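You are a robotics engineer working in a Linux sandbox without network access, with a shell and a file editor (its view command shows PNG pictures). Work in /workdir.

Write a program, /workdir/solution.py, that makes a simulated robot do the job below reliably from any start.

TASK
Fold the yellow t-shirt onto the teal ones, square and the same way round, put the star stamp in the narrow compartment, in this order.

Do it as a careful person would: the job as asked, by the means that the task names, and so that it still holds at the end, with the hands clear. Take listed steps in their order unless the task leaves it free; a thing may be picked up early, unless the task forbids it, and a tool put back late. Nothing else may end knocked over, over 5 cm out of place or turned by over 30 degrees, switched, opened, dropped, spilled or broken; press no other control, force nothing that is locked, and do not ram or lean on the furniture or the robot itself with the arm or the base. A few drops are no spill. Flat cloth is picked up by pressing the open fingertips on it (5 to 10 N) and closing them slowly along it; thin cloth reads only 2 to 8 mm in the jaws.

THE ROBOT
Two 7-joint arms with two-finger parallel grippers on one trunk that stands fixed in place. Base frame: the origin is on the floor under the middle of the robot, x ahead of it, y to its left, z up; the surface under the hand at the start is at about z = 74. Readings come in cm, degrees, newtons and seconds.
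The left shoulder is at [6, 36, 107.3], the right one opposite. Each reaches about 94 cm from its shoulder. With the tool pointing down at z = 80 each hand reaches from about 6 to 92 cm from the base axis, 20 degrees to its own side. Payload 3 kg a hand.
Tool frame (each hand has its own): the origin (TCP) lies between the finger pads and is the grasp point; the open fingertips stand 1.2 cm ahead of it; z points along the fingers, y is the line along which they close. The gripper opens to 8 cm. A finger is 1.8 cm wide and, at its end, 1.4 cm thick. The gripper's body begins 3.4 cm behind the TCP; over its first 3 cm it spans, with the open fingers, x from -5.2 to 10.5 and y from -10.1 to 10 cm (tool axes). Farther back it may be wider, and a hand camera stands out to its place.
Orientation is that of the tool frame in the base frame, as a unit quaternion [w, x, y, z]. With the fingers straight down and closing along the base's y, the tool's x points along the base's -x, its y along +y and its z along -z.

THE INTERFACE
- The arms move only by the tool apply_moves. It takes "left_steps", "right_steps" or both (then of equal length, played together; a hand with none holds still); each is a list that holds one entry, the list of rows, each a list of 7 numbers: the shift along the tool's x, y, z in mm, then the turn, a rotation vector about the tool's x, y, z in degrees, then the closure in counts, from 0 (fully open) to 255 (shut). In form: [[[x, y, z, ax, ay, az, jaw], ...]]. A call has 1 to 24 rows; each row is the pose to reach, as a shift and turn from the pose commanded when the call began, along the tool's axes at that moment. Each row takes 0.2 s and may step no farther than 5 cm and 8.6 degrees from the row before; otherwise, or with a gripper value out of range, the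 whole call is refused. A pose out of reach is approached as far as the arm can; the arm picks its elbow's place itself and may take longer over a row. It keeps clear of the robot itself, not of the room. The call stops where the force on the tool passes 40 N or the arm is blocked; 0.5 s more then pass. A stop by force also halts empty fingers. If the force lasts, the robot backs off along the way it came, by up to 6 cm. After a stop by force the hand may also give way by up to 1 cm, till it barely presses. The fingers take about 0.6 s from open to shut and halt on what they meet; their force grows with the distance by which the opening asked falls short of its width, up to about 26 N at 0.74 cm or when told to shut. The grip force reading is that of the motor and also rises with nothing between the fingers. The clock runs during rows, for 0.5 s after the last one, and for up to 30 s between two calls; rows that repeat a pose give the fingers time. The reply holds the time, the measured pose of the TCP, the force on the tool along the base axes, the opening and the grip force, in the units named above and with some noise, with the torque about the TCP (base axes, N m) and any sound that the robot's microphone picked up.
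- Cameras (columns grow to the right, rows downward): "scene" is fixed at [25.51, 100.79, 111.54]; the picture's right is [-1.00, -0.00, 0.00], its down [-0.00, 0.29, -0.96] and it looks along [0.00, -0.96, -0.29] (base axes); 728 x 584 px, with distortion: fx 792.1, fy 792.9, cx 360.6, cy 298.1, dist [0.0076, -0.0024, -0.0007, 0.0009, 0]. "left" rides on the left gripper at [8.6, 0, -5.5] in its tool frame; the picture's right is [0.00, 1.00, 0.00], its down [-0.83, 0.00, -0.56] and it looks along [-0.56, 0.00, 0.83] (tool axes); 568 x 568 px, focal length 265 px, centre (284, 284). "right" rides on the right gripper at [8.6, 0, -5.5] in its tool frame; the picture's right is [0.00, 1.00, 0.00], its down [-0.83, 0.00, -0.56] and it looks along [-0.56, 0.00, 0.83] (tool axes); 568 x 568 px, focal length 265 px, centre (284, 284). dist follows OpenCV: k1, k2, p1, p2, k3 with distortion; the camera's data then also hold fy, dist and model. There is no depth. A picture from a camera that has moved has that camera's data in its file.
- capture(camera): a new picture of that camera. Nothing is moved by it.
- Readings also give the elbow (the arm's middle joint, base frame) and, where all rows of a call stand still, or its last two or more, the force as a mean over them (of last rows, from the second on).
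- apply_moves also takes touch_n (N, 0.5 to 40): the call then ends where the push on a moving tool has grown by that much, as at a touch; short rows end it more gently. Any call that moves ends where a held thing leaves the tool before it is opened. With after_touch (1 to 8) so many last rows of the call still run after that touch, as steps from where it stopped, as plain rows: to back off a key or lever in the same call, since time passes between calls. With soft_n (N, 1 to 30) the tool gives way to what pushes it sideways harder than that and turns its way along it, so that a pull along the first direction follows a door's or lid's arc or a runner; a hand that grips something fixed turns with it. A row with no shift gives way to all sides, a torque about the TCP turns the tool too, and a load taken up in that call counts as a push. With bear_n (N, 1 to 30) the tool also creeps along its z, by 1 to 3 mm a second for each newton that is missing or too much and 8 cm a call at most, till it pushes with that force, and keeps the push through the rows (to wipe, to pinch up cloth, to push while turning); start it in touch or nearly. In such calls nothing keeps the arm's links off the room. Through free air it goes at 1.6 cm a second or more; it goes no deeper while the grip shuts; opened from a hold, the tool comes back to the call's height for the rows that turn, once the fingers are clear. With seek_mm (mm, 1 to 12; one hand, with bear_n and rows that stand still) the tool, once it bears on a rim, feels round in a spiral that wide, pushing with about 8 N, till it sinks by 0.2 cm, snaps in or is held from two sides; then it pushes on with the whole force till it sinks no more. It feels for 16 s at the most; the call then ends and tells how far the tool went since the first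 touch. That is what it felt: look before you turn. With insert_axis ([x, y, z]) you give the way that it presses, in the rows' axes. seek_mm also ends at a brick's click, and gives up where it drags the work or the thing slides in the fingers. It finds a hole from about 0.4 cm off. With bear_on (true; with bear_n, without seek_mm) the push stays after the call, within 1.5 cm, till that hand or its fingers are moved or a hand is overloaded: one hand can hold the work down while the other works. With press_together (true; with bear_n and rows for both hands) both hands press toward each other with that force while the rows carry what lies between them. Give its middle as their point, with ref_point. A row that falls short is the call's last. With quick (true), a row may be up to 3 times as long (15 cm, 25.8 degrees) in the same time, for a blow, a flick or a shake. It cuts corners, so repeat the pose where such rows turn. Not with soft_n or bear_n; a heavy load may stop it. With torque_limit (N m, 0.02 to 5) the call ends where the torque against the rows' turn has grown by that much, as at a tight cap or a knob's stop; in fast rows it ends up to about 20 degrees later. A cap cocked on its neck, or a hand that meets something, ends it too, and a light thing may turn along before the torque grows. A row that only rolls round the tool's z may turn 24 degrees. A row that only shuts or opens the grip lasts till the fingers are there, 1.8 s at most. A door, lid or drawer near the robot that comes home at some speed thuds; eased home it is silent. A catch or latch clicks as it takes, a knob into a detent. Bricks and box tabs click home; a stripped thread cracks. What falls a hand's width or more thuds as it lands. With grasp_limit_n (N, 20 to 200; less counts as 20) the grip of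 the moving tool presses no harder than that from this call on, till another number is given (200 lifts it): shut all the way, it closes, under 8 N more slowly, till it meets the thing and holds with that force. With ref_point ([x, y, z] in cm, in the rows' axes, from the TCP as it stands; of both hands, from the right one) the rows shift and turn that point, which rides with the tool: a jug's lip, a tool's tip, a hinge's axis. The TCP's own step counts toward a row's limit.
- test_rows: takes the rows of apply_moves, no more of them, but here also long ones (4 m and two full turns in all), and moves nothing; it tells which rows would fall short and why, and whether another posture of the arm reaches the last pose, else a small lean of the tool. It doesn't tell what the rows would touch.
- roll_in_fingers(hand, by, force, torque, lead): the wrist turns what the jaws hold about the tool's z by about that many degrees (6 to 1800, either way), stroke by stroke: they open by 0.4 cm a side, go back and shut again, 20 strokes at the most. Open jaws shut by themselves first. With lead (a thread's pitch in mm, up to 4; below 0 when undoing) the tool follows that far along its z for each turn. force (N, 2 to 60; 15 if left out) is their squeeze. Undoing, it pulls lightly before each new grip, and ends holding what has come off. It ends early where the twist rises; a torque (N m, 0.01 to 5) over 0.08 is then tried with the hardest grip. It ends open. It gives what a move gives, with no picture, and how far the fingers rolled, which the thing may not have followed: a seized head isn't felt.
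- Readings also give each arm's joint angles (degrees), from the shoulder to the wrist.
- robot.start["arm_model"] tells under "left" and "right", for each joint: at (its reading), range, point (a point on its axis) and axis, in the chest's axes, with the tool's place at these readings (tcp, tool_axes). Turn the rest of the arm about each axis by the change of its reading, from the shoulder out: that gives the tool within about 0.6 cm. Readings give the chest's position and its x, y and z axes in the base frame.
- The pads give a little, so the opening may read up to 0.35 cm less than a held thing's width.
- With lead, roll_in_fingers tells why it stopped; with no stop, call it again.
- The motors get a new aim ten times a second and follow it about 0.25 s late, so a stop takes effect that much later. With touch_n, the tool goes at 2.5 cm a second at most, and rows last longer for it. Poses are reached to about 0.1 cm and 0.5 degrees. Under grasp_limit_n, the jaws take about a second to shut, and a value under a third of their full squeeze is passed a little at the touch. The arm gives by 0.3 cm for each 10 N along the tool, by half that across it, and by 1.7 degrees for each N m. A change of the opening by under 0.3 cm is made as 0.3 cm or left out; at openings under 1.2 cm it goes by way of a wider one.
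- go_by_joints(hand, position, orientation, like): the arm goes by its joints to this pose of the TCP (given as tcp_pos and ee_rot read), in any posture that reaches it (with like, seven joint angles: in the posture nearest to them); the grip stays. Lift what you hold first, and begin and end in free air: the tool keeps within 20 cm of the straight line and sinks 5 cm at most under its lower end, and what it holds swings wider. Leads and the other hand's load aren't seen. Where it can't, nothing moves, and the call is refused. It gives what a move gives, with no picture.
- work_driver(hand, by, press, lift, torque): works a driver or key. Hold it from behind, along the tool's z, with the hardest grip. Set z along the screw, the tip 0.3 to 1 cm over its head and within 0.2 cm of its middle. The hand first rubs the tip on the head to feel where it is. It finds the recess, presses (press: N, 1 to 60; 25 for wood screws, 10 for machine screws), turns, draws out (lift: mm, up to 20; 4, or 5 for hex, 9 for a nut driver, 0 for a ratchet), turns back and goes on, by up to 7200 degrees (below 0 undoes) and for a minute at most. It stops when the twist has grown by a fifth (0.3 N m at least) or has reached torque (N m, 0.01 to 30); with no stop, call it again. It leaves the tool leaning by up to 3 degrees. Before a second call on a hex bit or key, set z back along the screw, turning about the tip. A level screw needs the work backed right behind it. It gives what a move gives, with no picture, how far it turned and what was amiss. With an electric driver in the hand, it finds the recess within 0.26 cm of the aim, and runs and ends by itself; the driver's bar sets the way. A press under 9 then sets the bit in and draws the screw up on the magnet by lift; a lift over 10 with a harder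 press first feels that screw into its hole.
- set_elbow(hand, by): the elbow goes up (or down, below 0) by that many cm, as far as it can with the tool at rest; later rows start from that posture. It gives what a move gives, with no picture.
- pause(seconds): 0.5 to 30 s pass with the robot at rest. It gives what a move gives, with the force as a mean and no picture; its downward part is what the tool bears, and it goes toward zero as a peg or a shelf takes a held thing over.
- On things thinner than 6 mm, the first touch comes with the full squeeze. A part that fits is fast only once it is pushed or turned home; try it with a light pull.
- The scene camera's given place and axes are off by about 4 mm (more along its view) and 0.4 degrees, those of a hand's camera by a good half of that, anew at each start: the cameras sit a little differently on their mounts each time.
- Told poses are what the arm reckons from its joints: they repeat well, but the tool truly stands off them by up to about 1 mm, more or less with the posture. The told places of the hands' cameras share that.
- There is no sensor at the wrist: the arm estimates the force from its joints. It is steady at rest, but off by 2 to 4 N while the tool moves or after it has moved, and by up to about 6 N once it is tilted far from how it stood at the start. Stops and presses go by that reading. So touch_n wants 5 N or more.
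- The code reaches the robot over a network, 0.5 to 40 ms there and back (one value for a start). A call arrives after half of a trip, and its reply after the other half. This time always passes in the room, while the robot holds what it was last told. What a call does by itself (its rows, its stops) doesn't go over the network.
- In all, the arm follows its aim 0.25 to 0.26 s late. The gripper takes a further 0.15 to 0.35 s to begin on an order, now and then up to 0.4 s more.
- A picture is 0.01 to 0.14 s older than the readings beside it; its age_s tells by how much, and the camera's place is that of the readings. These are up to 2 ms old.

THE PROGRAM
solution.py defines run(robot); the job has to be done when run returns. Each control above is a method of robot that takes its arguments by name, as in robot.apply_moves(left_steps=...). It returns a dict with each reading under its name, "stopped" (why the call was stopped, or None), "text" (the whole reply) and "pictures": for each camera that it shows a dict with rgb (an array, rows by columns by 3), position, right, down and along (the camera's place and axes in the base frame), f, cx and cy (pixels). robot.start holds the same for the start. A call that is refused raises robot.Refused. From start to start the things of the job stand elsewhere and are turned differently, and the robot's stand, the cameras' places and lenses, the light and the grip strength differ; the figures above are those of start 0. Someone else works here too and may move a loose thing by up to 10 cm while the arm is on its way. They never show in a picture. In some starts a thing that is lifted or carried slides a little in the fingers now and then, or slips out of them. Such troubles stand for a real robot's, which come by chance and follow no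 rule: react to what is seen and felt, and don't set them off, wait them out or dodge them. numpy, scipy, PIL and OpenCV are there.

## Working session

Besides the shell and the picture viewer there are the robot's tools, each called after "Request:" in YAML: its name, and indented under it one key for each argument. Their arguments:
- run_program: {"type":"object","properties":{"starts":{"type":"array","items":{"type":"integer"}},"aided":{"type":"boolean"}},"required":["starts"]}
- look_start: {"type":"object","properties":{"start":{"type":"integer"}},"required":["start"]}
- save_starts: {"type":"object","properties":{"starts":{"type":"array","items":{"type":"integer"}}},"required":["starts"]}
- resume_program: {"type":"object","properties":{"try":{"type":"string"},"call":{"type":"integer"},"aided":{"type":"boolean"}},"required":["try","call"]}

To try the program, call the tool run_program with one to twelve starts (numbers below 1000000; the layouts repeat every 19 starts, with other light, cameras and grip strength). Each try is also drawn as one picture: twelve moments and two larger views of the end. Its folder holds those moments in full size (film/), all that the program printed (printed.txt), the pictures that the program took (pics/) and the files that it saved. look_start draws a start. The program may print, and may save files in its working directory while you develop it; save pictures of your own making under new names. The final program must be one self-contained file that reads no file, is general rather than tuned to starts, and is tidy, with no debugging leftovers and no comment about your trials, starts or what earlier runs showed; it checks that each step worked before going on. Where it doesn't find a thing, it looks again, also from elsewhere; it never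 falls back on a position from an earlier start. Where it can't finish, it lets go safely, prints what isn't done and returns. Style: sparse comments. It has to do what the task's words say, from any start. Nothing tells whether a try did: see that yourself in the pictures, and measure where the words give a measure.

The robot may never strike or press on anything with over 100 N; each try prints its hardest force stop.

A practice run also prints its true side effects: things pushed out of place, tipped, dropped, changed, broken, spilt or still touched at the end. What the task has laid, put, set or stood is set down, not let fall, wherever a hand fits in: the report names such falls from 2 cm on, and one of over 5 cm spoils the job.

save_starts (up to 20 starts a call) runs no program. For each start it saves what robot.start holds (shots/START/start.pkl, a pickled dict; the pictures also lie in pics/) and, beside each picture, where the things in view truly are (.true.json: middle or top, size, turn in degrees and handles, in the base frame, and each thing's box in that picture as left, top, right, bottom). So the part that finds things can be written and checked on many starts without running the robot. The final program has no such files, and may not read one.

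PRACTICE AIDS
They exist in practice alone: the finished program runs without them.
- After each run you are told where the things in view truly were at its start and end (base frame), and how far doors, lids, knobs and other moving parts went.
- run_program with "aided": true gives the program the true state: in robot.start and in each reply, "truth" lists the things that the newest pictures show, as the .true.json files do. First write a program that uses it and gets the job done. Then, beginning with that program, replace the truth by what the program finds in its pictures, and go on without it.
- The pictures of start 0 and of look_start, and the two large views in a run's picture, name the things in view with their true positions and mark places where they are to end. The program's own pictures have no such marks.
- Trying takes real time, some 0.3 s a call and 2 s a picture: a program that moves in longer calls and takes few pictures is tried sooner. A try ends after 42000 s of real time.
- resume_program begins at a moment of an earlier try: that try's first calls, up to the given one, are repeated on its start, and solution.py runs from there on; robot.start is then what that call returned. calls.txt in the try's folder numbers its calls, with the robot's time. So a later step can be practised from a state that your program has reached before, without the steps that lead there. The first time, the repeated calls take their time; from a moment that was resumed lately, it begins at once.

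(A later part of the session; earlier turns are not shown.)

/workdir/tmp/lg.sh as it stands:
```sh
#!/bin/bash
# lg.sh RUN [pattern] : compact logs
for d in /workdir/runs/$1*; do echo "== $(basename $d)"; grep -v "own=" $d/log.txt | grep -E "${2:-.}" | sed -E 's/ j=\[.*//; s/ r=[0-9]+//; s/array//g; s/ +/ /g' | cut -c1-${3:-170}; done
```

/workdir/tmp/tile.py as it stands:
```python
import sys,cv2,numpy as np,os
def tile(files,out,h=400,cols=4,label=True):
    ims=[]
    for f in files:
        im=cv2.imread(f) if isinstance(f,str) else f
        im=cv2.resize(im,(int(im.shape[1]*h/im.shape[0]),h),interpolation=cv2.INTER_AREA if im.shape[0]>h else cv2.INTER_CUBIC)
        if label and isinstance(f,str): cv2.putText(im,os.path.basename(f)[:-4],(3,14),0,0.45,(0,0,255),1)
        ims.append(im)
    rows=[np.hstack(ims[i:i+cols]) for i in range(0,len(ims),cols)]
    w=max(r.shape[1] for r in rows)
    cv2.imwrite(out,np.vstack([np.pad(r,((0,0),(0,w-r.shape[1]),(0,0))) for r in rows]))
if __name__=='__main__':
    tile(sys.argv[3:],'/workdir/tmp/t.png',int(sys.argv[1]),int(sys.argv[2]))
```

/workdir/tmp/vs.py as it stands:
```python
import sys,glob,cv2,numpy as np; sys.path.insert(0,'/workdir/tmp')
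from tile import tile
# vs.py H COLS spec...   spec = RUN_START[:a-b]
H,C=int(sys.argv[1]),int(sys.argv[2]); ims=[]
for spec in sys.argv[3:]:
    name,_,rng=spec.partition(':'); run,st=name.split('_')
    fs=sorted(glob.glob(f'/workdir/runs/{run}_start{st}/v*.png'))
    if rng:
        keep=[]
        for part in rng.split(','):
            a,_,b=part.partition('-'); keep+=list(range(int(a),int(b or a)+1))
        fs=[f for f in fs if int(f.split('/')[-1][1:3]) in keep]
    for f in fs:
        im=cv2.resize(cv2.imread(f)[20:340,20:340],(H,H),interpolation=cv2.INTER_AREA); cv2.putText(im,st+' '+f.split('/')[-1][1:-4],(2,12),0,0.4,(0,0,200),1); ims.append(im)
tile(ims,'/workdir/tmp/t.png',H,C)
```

Request:
run_program:
  starts: [57,58,59,60,61,62,63,64,65,66,67,68]
  aided: true

```text
start 57: the program ran to its end; ended at 71 s after 32 calls; force stops 0; side effects: none; picture: runs/029_start57/film.png
truly, at the start (base frame, cm): yellow t-shirt middle [67.3, -50.1, 76.2], its own corners (two of the hem, then the upper outer ends) [[62.6, -53.1, 74.3], [67.6, -49.5, 74.2], [71.4, -55.8, 74.1], [61.4, -39.3, 74.2]], the middle of its top edge [71.4, -46.0, 74.2], 22% lying open; star stamp middle [35.5, 46.5, 77.1], turned -88.0 degrees; narrow compartment top [37.0, 21.1, 74.5], turned -90.0 degrees; folded teal t-shirt middle [53.0, 20.9, 77.6], turned -90.0 degrees; folded teal t-shirt middle [53.6, 21.0, 75.5], turned -91.0 degrees; shirt tray middle [49.9, 21.1, 74.8], turned -90.0 degrees
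truly, at the end (base frame, cm): yellow t-shirt middle [49.2, -17.9, 74.7], its own corners (two of the hem, then the upper outer ends) [[58.1, -13.5, 74.1], [36.8, 6.4, 74.8], [69.0, -6.6, 74.7], [36.9, -42.4, 75.2]], the middle of its top edge [59.3, -30.9, 74.2], 63% lying open; star stamp middle [35.5, 46.5, 77.1], turned -88.0 degrees; narrow compartment top [37.0, 21.1, 74.5], turned -90.0 degrees; towel middle [63.4, 69.0, 76.4], its own corners [[58.9, 81.5, 74.1], [69.0, 70.8, 74.1], [51.9, 60.8, 74.5], [66.0, 79.9, 76.7]], 16% lying open; folded teal t-shirt middle [53.0, 20.9, 77.6], turned -90.0 degrees; folded teal t-shirt middle [53.6, 21.0, 75.5], turned -91.0 degrees; shirt tray middle [49.9, 21.1, 74.8], turned -90.0 degrees

start 58: the program ran to its end; ended at 67 s after 31 calls; force stops 0; side effects: none; picture: runs/029_start58/film.png
truly, at the start (base frame, cm): yellow t-shirt middle [71.3, -41.3, 76.2], its own corners (two of the hem, then the upper outer ends) [[67.0, -44.9, 74.3], [71.5, -40.6, 74.2], [76.1, -46.4, 74.1], [63.9, -31.4, 74.2]], the middle of its top edge [74.7, -36.7, 74.2], 22% lying open; star stamp middle [40.8, 49.8, 77.1], turned -118.0 degrees; narrow compartment top [39.7, 26.4, 74.5], turned -106.0 degrees; folded teal t-shirt middle [55.0, 21.9, 77.6], turned -105.0 degrees; folded teal t-shirt middle [55.6, 21.6, 75.5], turned -106.0 degrees; shirt tray middle [52.1, 22.9, 74.8], turned -106.0 degrees
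truly, at the end (base frame, cm): yellow t-shirt middle [46.0, -19.0, 74.5], its own corners (two of the hem, then the upper outer ends) [[52.9, -16.5, 75.9], [35.4, 7.5, 75.0], [66.3, -7.7, 74.6], [35.9, -44.1, 75.4]], the middle of its top edge [58.3, -31.3, 74.2], 69% lying open; star stamp middle [40.8, 49.8, 77.1], turned -118.0 degrees; narrow compartment top [39.7, 26.4, 74.5], turned -106.0 degrees; folded teal t-shirt middle [55.0, 21.9, 77.6], turned -105.0 degrees; folded teal t-shirt middle [55.6, 21.6, 75.5], turned -106.0 degrees; shirt tray middle [52.1, 22.9, 74.8], turned -106.0 degrees; towel middle [63.3, 74.0, 76.4], its own corners [[58.9, 86.5, 74.1], [68.9, 75.8, 74.1], [51.9, 65.8, 74.5], [66.0, 85.0, 76.7]], 16% lying open

start 59: the program ran to its end; ended at 68 s after 31 calls; force stops 0; side effects: none; picture: runs/029_start59/film.png
truly, at the start (base frame, cm): yellow t-shirt middle [59.6, -49.4, 76.2], its own corners (two of the hem, then the upper outer ends) [[55.3, -53.0, 74.3], [59.8, -48.7, 74.2], [64.4, -54.5, 74.1], [52.2, -39.5, 74.2]], the middle of its top edge [63.0, -44.8, 74.2], 22% lying open; star stamp middle [33.5, 40.4, 77.1], turned -100.0 degrees; narrow compartment top [35.5, 18.1, 74.5], turned -109.0 degrees; folded teal t-shirt middle [50.4, 12.6, 77.6], turned -109.0 degrees; folded teal t-shirt middle [51.0, 12.5, 75.5], turned -110.0 degrees; shirt tray middle [47.6, 13.8, 74.8], turned -109.0 degrees
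truly, at the end (base frame, cm): yellow t-shirt middle [45.9, -30.2, 74.5], its own corners (two of the hem, then the upper outer ends) [[53.7, -27.9, 75.4], [35.3, -3.9, 75.1], [66.3, -19.0, 74.3], [34.8, -55.2, 75.7]], the middle of its top edge [57.8, -42.8, 74.2], 70% lying open; star stamp middle [33.5, 40.4, 77.1], turned -100.0 degrees; narrow compartment top [35.5, 18.1, 74.5], turned -109.0 degrees; folded teal t-shirt middle [50.4, 12.6, 77.6], turned -109.0 degrees; folded teal t-shirt middle [51.0, 12.5, 75.5], turned -110.0 degrees; shirt tray middle [47.6, 13.8, 74.8], turned -109.0 degrees

start 60: the program ran to its end; ended at 76 s after 37 calls; force stops 0; side effects: none; picture: runs/029_start60/film.png
truly, at the start (base frame, cm): yellow t-shirt middle [63.2, -49.6, 76.2], its own corners (two of the hem, then the upper outer ends) [[58.2, -52.0, 74.3], [63.6, -49.0, 74.2], [66.6, -55.7, 74.1], [58.6, -38.2, 74.2]], the middle of its top edge [67.7, -46.0, 74.2], 22% lying open; star stamp middle [32.0, 45.9, 77.1], turned -84.0 degrees; narrow compartment top [31.7, 24.3, 74.5], turned -91.0 degrees; folded teal t-shirt middle [47.6, 23.9, 77.6], turned -90.0 degrees; folded teal t-shirt middle [48.3, 23.9, 75.5], turned -91.0 degrees; shirt tray middle [44.5, 24.1, 74.8], turned -91.0 degrees
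truly, at the end (base frame, cm): yellow t-shirt middle [46.0, -17.0, 74.5], its own corners (two of the hem, then the upper outer ends) [[52.4, -14.4, 75.8], [36.8, 8.1, 76.0], [65.1, -3.5, 74.5], [36.7, -41.4, 76.1]], the middle of its top edge [59.2, -28.5, 74.2], 70% lying open; star stamp middle [32.0, 45.9, 77.1], turned -84.0 degrees; narrow compartment top [31.7, 24.3, 74.5], turned -91.0 degrees; towel middle [58.4, 69.0, 76.4], its own corners [[53.9, 81.5, 74.1], [63.9, 70.8, 74.1], [46.9, 60.8, 74.5], [61.0, 80.0, 76.7]], 16% lying open; folded teal t-shirt middle [47.6, 23.9, 77.6], turned -90.0 degrees; folded teal t-shirt middle [48.3, 23.9, 75.5], turned -91.0 degrees; shirt tray middle [44.5, 24.1, 74.8], turned -91.0 degrees

start 61: the program ran to its end; ended at 72 s after 31 calls; force stops 0; side effects: none; picture: runs/029_start61/film.png
truly, at the start (base frame, cm): yellow t-shirt middle [74.8, -48.6, 76.2], its own corners (two of the hem, then the upper outer ends) [[70.8, -52.4, 74.3], [75.0, -47.9, 74.2], [79.9, -53.4, 74.1], [67.0, -39.1, 74.1]], the middle of its top edge [78.0, -43.8, 74.2], 22% lying open; star stamp middle [42.0, 45.1, 77.1], turned -115.0 degrees; narrow compartment top [44.1, 15.2, 74.5], turned -72.0 degrees; folded teal t-shirt middle [59.3, 19.9, 77.6], turned -72.0 degrees; folded teal t-shirt middle [60.0, 20.4, 75.5], turned -73.0 degrees; shirt tray middle [56.4, 19.1, 74.8], turned -72.0 degrees
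truly, at the end (base frame, cm): yellow t-shirt middle [48.4, -26.5, 74.5], its own corners (two of the hem, then the upper outer ends) [[55.2, -24.2, 75.7], [37.9, -1.2, 76.1], [68.0, -13.3, 74.6], [38.4, -49.6, 76.1]], the middle of its top edge [61.3, -38.2, 74.2], 70% lying open; star stamp middle [42.0, 45.1, 77.1], turned -115.0 degrees; narrow compartment top [44.1, 15.2, 74.5], turned -72.0 degrees; folded teal t-shirt middle [59.3, 19.9, 77.6], turned -72.0 degrees; folded teal t-shirt middle [60.0, 20.4, 75.5], turned -73.0 degrees; shirt tray middle [56.4, 19.1, 74.8], turned -72.0 degrees

start 62: the program ran to its end; ended at 77 s after 33 calls; force stops 0; side effects: none; picture: runs/029_start62/film.png
truly, at the start (base frame, cm): yellow t-shirt middle [59.7, -41.5, 76.2], its own corners (two of the hem, then the upper outer ends) [[54.3, -42.7, 74.3], [60.2, -41.0, 74.2], [61.6, -48.3, 74.1], [57.8, -29.4, 74.2]], the middle of its top edge [64.9, -39.0, 74.2], 22% lying open; star stamp middle [34.2, 44.0, 77.1], turned -90.0 degrees; narrow compartment top [34.5, 18.4, 74.5], turned -72.0 degrees; folded teal t-shirt middle [49.7, 23.2, 77.6], turned -71.0 degrees; folded teal t-shirt middle [50.4, 23.7, 75.5], turned -72.0 degrees; shirt tray middle [46.7, 22.4, 74.8], turned -72.0 degrees
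truly, at the end (base frame, cm): yellow t-shirt middle [45.5, -20.9, 74.6], its own corners (two of the hem, then the upper outer ends) [[56.0, -18.0, 76.2], [34.8, 4.5, 74.4], [64.6, -9.3, 74.5], [35.4, -46.1, 76.3]], the middle of its top edge [55.8, -33.7, 74.2], 63% lying open; star stamp middle [34.2, 44.0, 77.1], turned -90.0 degrees; narrow compartment top [34.5, 18.4, 74.5], turned -72.0 degrees; towel middle [58.4, 69.0, 76.4], its own corners [[53.9, 81.5, 74.1], [63.9, 70.8, 74.1], [46.9, 60.8, 74.5], [61.0, 80.0, 76.7]], 16% lying open; folded teal t-shirt middle [49.7, 23.2, 77.6], turned -71.0 degrees; folded teal t-shirt middle [50.4, 23.7, 75.5], turned -72.0 degrees; shirt tray middle [46.7, 22.4, 74.8], turned -72.0 degrees

start 63: the program ran to its end; ended at 80 s after 33 calls; force stops 0; side effects: none; picture: runs/029_start63/film.png
truly, at the start (base frame, cm): yellow t-shirt middle [76.5, -55.8, 76.2], its own corners (two of the hem, then the upper outer ends) [[71.6, -58.4, 74.3], [76.8, -55.2, 74.2], [80.1, -61.8, 74.1], [71.4, -44.6, 74.2]], the middle of its top edge [80.8, -52.0, 74.2], 22% lying open; star stamp middle [43.2, 34.9, 77.1], turned -103.0 degrees; narrow compartment top [42.9, 12.6, 74.5], turned -87.0 degrees; folded teal t-shirt middle [58.8, 13.4, 77.6], turned -86.0 degrees; shirt tray middle [55.7, 13.4, 74.8], turned -87.0 degrees; folded teal t-shirt middle [59.7, 13.8, 75.5], turned -87.0 degrees
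truly, at the end (base frame, cm): yellow t-shirt middle [44.6, -29.7, 75.3], its own corners (two of the hem, then the upper outer ends) [[35.2, -27.5, 74.2], [64.2, -25.7, 74.4], [38.0, -7.0, 75.5], [41.7, -47.5, 74.3]], the middle of its top edge [42.3, -22.1, 74.7], 39% lying open; star stamp middle [43.2, 34.9, 77.1], turned -103.0 degrees; narrow compartment top [42.9, 12.6, 74.5], turned -87.0 degrees; folded teal t-shirt middle [58.8, 13.4, 77.6], turned -86.0 degrees; folded teal t-shirt middle [59.7, 13.8, 75.5], turned -87.0 degrees; shirt tray middle [55.7, 13.4, 74.8], turned -87.0 degrees

start 64: the program ran to its end; ended at 74 s after 32 calls; force stops 0; side effects: none; picture: runs/029_start64/film.png
truly, at the start (base frame, cm): yellow t-shirt middle [61.3, -54.9, 76.2], its own corners (two of the hem, then the upper outer ends) [[56.4, -57.5, 74.3], [61.7, -54.3, 74.2], [64.9, -60.9, 74.1], [56.3, -43.7, 74.2]], the middle of its top edge [65.7, -51.2, 74.2], 22% lying open; star stamp middle [36.7, 34.8, 77.1], turned -88.0 degrees; narrow compartment top [35.9, 18.7, 74.5], turned -91.0 degrees; folded teal t-shirt middle [51.9, 18.1, 77.6], turned -91.0 degrees; folded teal t-shirt middle [52.5, 18.1, 75.5], turned -92.0 degrees; shirt tray middle [48.8, 18.4, 74.8], turned -91.0 degrees
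truly, at the end (base frame, cm): yellow t-shirt middle [47.5, -20.3, 74.6], its own corners (two of the hem, then the upper outer ends) [[44.1, -11.2, 74.9], [37.4, 4.4, 75.0], [69.9, -10.2, 74.9], [36.1, -43.5, 74.6]], the middle of its top edge [58.0, -33.3, 74.2], 73% lying open; star stamp middle [36.7, 34.8, 77.1], turned -88.0 degrees; narrow compartment top [35.9, 18.7, 74.5], turned -91.0 degrees; towel middle [63.4, 59.0, 76.4], its own corners [[58.9, 71.5, 74.1], [69.0, 60.8, 74.1], [51.9, 50.8, 74.5], [66.0, 69.9, 76.7]], 16% lying open; folded teal t-shirt middle [51.9, 18.1, 77.6], turned -91.0 degrees; folded teal t-shirt middle [52.5, 18.1, 75.5], turned -92.0 degrees; shirt tray middle [48.8, 18.4, 74.8], turned -91.0 degrees

start 65: the program ran to its end; ended at 73 s after 31 calls; force stops 0; side effects: none; picture: runs/029_start65/film.png
truly, at the start (base frame, cm): yellow t-shirt middle [73.7, -53.7, 76.2], its own corners (two of the hem, then the upper outer ends) [[68.2, -54.4, 74.3], [74.2, -53.3, 74.2], [74.9, -60.6, 74.1], [73.0, -41.4, 74.2]], the middle of its top edge [79.1, -51.7, 74.2], 22% lying open; star stamp middle [37.1, 40.2, 77.1], turned -66.0 degrees; narrow compartment top [39.1, 17.7, 74.5], turned -97.0 degrees; folded teal t-shirt middle [54.9, 15.6, 77.6], turned -97.0 degrees; folded teal t-shirt middle [55.6, 15.1, 75.5], turned -98.0 degrees; shirt tray middle [51.9, 16.1, 74.8], turned -97.0 degrees
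truly, at the end (base frame, cm): yellow t-shirt middle [47.2, -22.8, 74.6], its own corners (two of the hem, then the upper outer ends) [[58.2, -20.1, 75.3], [34.8, 2.0, 74.7], [65.2, -9.7, 74.2], [37.1, -48.7, 74.3]], the middle of its top edge [58.6, -34.5, 74.2], 63% lying open; star stamp middle [37.1, 40.2, 77.1], turned -66.0 degrees; narrow compartment top [39.1, 17.7, 74.5], turned -97.0 degrees; towel middle [63.4, 64.0, 76.4], its own corners [[58.9, 76.5, 74.1], [68.9, 65.8, 74.1], [51.9, 55.8, 74.5], [66.0, 75.0, 76.7]], 16% lying open; folded teal t-shirt middle [54.9, 15.6, 77.6], turned -97.0 degrees; folded teal t-shirt middle [55.6, 15.1, 75.5], turned -98.0 degrees; shirt tray middle [51.9, 16.1, 74.8], turned -97.0 degrees

start 66: the program ran to its end; ended at 100 s after 46 calls; force stops 0; side effects: none; picture: runs/029_start66/film.png
truly, at the start (base frame, cm): yellow t-shirt middle [70.1, -44.8, 76.2], its own corners (two of the hem, then the upper outer ends) [[64.7, -46.2, 74.3], [70.6, -44.3, 74.2], [72.2, -51.5, 74.1], [67.9, -32.7, 74.2]], the middle of its top edge [75.2, -42.2, 74.2], 22% lying open; star stamp middle [49.4, 49.5, 77.1], turned -113.0 degrees; narrow compartment top [46.5, 31.1, 74.5], turned -95.0 degrees; folded teal t-shirt middle [62.3, 29.6, 77.6], turned -94.0 degrees; folded teal t-shirt middle [63.0, 29.3, 75.5], turned -95.0 degrees; shirt tray middle [59.3, 30.0, 74.8], turned -95.0 degrees
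truly, at the end (base frame, cm): yellow t-shirt middle [67.4, -11.1, 77.1], its own corners (two of the hem, then the upper outer ends) [[66.9, -10.0, 74.9], [72.5, -14.0, 74.2], [66.5, -5.0, 74.1], [51.6, -13.8, 74.1]], the middle of its top edge [65.6, -17.6, 78.2], 21% lying open; star stamp middle [49.4, 49.5, 77.1], turned -113.0 degrees; narrow compartment top [46.5, 31.1, 74.5], turned -95.0 degrees; folded teal t-shirt middle [62.3, 29.6, 77.6], turned -94.0 degrees; folded teal t-shirt middle [63.0, 29.3, 75.5], turned -95.0 degrees; shirt tray middle [59.3, 30.0, 74.8], turned -95.0 degrees; towel middle [73.4, 74.0, 76.4], its own corners [[68.9, 86.5, 74.1], [79.0, 75.8, 74.1], [61.9, 65.8, 74.5], [76.0, 84.9, 76.7]], 16% lying open

start 67: the program ran to its end; ended at 73 s after 33 calls; force stops 0; side effects: none; picture: runs/029_start67/film.png
truly, at the start (base frame, cm): yellow t-shirt middle [71.7, -38.8, 76.2], its own corners (two of the hem, then the upper outer ends) [[66.8, -41.3, 74.3], [72.1, -38.2, 74.2], [75.2, -44.9, 74.1], [66.9, -27.5, 74.2]], the middle of its top edge [76.2, -35.1, 74.2], 22% lying open; star stamp middle [46.4, 48.9, 77.1], turned -97.0 degrees; narrow compartment top [47.3, 30.1, 74.5], turned -94.0 degrees; folded teal t-shirt middle [63.2, 28.7, 77.6], turned -94.0 degrees; folded teal t-shirt middle [63.9, 28.4, 75.5], turned -95.0 degrees; shirt tray middle [60.2, 29.1, 74.8], turned -94.0 degrees
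truly, at the end (base frame, cm): yellow t-shirt middle [52.3, -12.2, 74.6], its own corners (two of the hem, then the upper outer ends) [[63.7, -9.9, 75.3], [42.7, 14.0, 75.1], [71.4, -1.1, 74.3], [41.9, -37.6, 74.7]], the middle of its top edge [62.7, -25.1, 74.2], 62% lying open; star stamp middle [46.4, 48.9, 77.1], turned -97.0 degrees; narrow compartment top [47.3, 30.1, 74.5], turned -94.0 degrees; folded teal t-shirt middle [63.2, 28.7, 77.6], turned -94.0 degrees; folded teal t-shirt middle [63.9, 28.4, 75.5], turned -95.0 degrees; shirt tray middle [60.2, 29.1, 74.8], turned -94.0 degrees

start 68: the program ran to its end; ended at 73 s after 32 calls; force stops 0; side effects: none; picture: runs/029_start68/film.png
truly, at the start (base frame, cm): yellow t-shirt middle [61.3, -60.6, 76.2], its own corners (two of the hem, then the upper outer ends) [[55.7, -61.2, 74.3], [61.8, -60.2, 74.2], [62.4, -67.5, 74.1], [60.7, -48.3, 74.2]], the middle of its top edge [66.7, -58.7, 74.2], 22% lying open; star stamp middle [36.2, 35.3, 77.1], turned -61.0 degrees; narrow compartment top [32.9, 16.9, 74.5], turned -98.0 degrees; folded teal t-shirt middle [48.6, 14.5, 77.6], turned -97.0 degrees; folded teal t-shirt middle [49.3, 13.9, 75.5], turned -99.0 degrees; shirt tray middle [45.6, 15.1, 74.8], turned -98.0 degrees
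truly, at the end (base frame, cm): yellow t-shirt middle [47.2, -24.9, 74.6], its own corners (two of the hem, then the upper outer ends) [[57.7, -22.4, 75.3], [36.1, 0.4, 75.0], [65.4, -11.3, 74.9], [37.9, -51.6, 74.2]], the middle of its top edge [59.2, -36.3, 74.2], 65% lying open; star stamp middle [36.2, 35.3, 77.1], turned -61.0 degrees; narrow compartment top [32.9, 16.9, 74.5], turned -98.0 degrees; towel middle [58.4, 59.0, 76.4], its own corners [[53.9, 71.5, 74.1], [63.9, 60.8, 74.1], [46.9, 50.8, 74.5], [61.0, 70.0, 76.7]], 16% lying open; folded teal t-shirt middle [48.6, 14.5, 77.6], turned -97.0 degrees; folded teal t-shirt middle [49.3, 13.9, 75.5], turned -99.0 degrees; shirt tray middle [45.6, 15.1, 74.8], turned -98.0 degrees
```

```bash
cd /workdir; python3 tmp/sum.py 029; python3 tmp/vs.py 250 6 $(for s in 57 60 63 66 58 61 64 67 59 62 65 68; do echo 029_$s:2; done); tmp/lg.sh 029_start66 'tip|took|TROU'
```

```text
start57 t=70.7 r=661  S(2.91,319)(0.84,907)
start58 t=66.7 r=639  S(2.90,327)(0.40,1035)
start59 t=68.4 r=629  S(2.91,322)(0.53,1026)
start60 t=76.1 r=703  S(2.90,324)(0.38,1042)
start61 t=72.1 r=621  S(2.92,332)(0.45,1046)
start62 t=77.3 r=635  S(2.84,313)(0.58,919)
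start63 t=79.8 r=740  S(2.73,337)(2.30,559)
start64 t=73.8 r=661  S(2.77,330)(1.00,1108)
start65 t=72.6 r=688  S(2.89,326)(0.68,921)
start66 t=100.0 r=763  S(2.91,321)![hanging tip was missed](2.68,310)
start67 t=73.2 r=640  S(2.95,323)(0.50,930)
start68 t=73.4 r=636  S(2.82,330)(0.50,967)
== 029_start66
[tip [ 57.5 -6.7 109.4]] t=37.4 c=22 L=[42.7,5.5,113.0] 7.99 R=[54.6,-12.1,159.0] 0.29
[took] t=44.2 c=24 L=[57.4,-7.0,110.8] 0.0 R=[54.6,-12.0,159.0] 0.29
[tip [ 57.5 -6.7 109.4]] t=51.7 c=28 L=[42.8,5.4,113.0] 7.99 R=[54.6,-12.1,159.0] 0.29
[took] t=58.8 c=30 L=[57.5,-7.1,111.6] 0.0 R=[54.6,-12.0,159.0] 0.29
[tip [ 57.5 -6.8 109.4]] t=66.3 c=34 L=[42.9,5.6,112.9] 7.96 R=[54.6,-12.0,159.0] 0.29
[took] t=73.4 c=36 L=[57.6,-7.1,112.4] 0.0 R=[54.6,-12.0,159.0] 0.29
[TROUBLE Trouble the hanging tip was missed] t=78.1 c=37 L=[66.3,5.4,113.0] 7.96 R=[54.6,-12.0,159.0] 0.29
```

View /workdir/tmp/t.png

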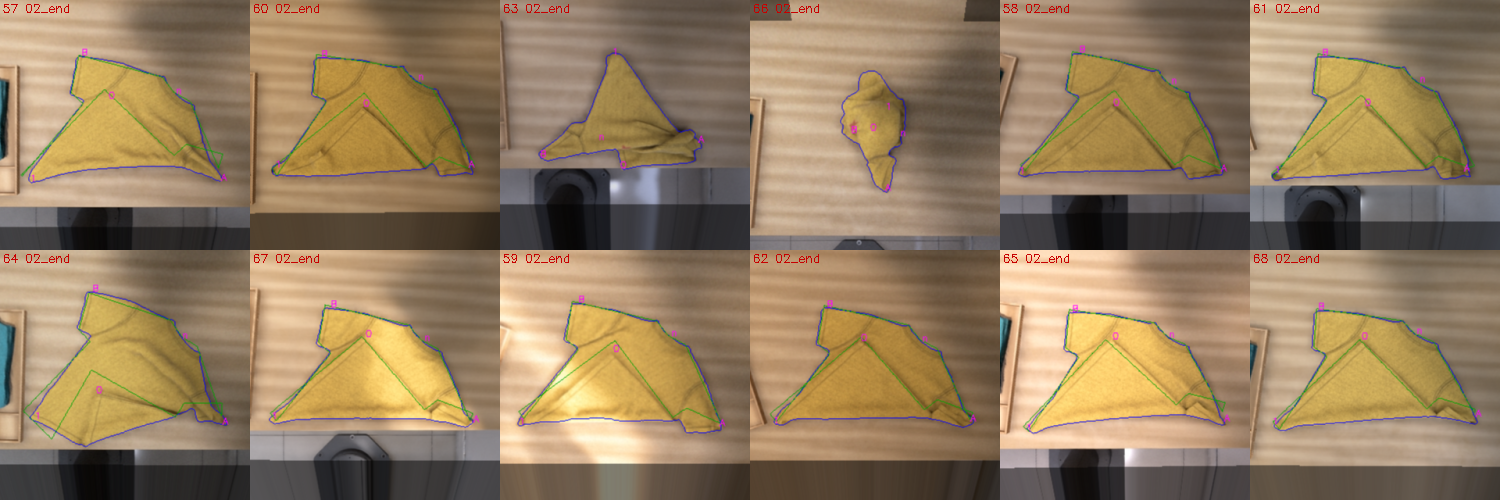

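```bash
cd /workdir && grep -A1 -m2 -E "^\[(tip|took)" runs/029_start66/log.txt | cut -c1-170; grep -A1 -m2 -E "^\[(tip|took)" runs/029_start64/log.txt | cut -c1-170; ls runs/029_start66/pics/*left.png | head -8; python3 tmp/tile.py 400 4 runs/029_start66/pics/02[57]_left.png runs/029_start64/pics/02[5678]_left.png
```

```text
[tip [ 57.5  -6.7 109.4]] t=37.4 c=22 r=298 L=[42.7,5.5,113.0] 7.99 R=[54.6,-12.1,159.0] 0.29 j=[15,-32,27,-96][33,1,-7,106]
     own=[[61.0,-12.8,123.8],[52.2,-13.6,108.3],[63.2,-9.7,111.4],[54.9,-11.2,158.6]] neck=[52.7,-6.8,134.1] open=0.14 top=159.0
[took] t=44.2 c=24 r=363 L=[57.4,-7.0,110.8] 0.0 R=[54.6,-12.0,159.0] 0.29 j=[10,25,15,-143][33,1,-7,106]
     own=[[61.0,-12.8,123.8],[52.2,-13.6,108.3],[63.2,-9.6,111.4],[54.9,-11.1,158.6]] neck=[52.7,-6.7,134.1] open=0.14 top=159.0
[tip [ 51.3 -21.3 110.2]] t=40.7 c=22 r=299 L=[38.3,-2.8,112.9] 8.0 R=[50.0,-20.1,159.0] 0.33 j=[32,-22,26,-103][24,-4,-3,-25]
     own=[[54.3,-16.1,125.6],[51.1,-21.5,110.5],[53.0,-13.3,113.9],[49.7,-20.4,158.0]] neck=[44.3,-18.5,136.6] open=0.14 top=159.6
[took] t=48.1 c=24 r=381 L=[51.2,-21.6,111.5] 0.2 R=[50.0,-20.1,159.0] 0.33 j=[24,29,18,-148][24,-4,-3,-25]
     own=[[54.7,-16.0,125.7],[51.1,-22.0,110.9],[53.8,-13.2,114.0],[49.7,-20.4,158.0]] neck=[44.3,-18.1,136.6] open=0.14 top=159.6
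runs/029_start66/pics/000_left.png
runs/029_start66/pics/003_left.png
runs/029_start66/pics/006_left.png
runs/029_start66/pics/026_left.png
runs/029_start66/pics/028_left.png
runs/029_start66/pics/034_left.png
runs/029_start66/pics/036_left.png
runs/029_start66/pics/042_left.png[ WARN:0@0.011] global loadsave.cpp:275 findDecoder imread_('runs/029_start66/pics/02[57]_left.png'): can't open/read file: check file path/integrity
Traceback (most recent call last):
  File "/workdir/tmp/tile.py", line 13, in <module>
    tile(sys.argv[3:],'/workdir/tmp/t.png',int(sys.argv[1]),int(sys.argv[2]))
    ~~~~^^^^^^^^^^^^^^^^^^^^^^^^^^^^^^^^^^^^^^^^^^^^^^^^^^^^^^^^^^^^^^^^^^^^^
  File "/workdir/tmp/tile.py", line 6, in tile
    im=cv2.resize(im,(int(im.shape[1]*h/im.shape[0]),h),interpolation=cv2.INTER_AREA if im.shape[0]>h else cv2.INTER_CUBIC)
                          ^^^^^^^^
AttributeError: 'NoneType' object has no attribute 'shape'
```

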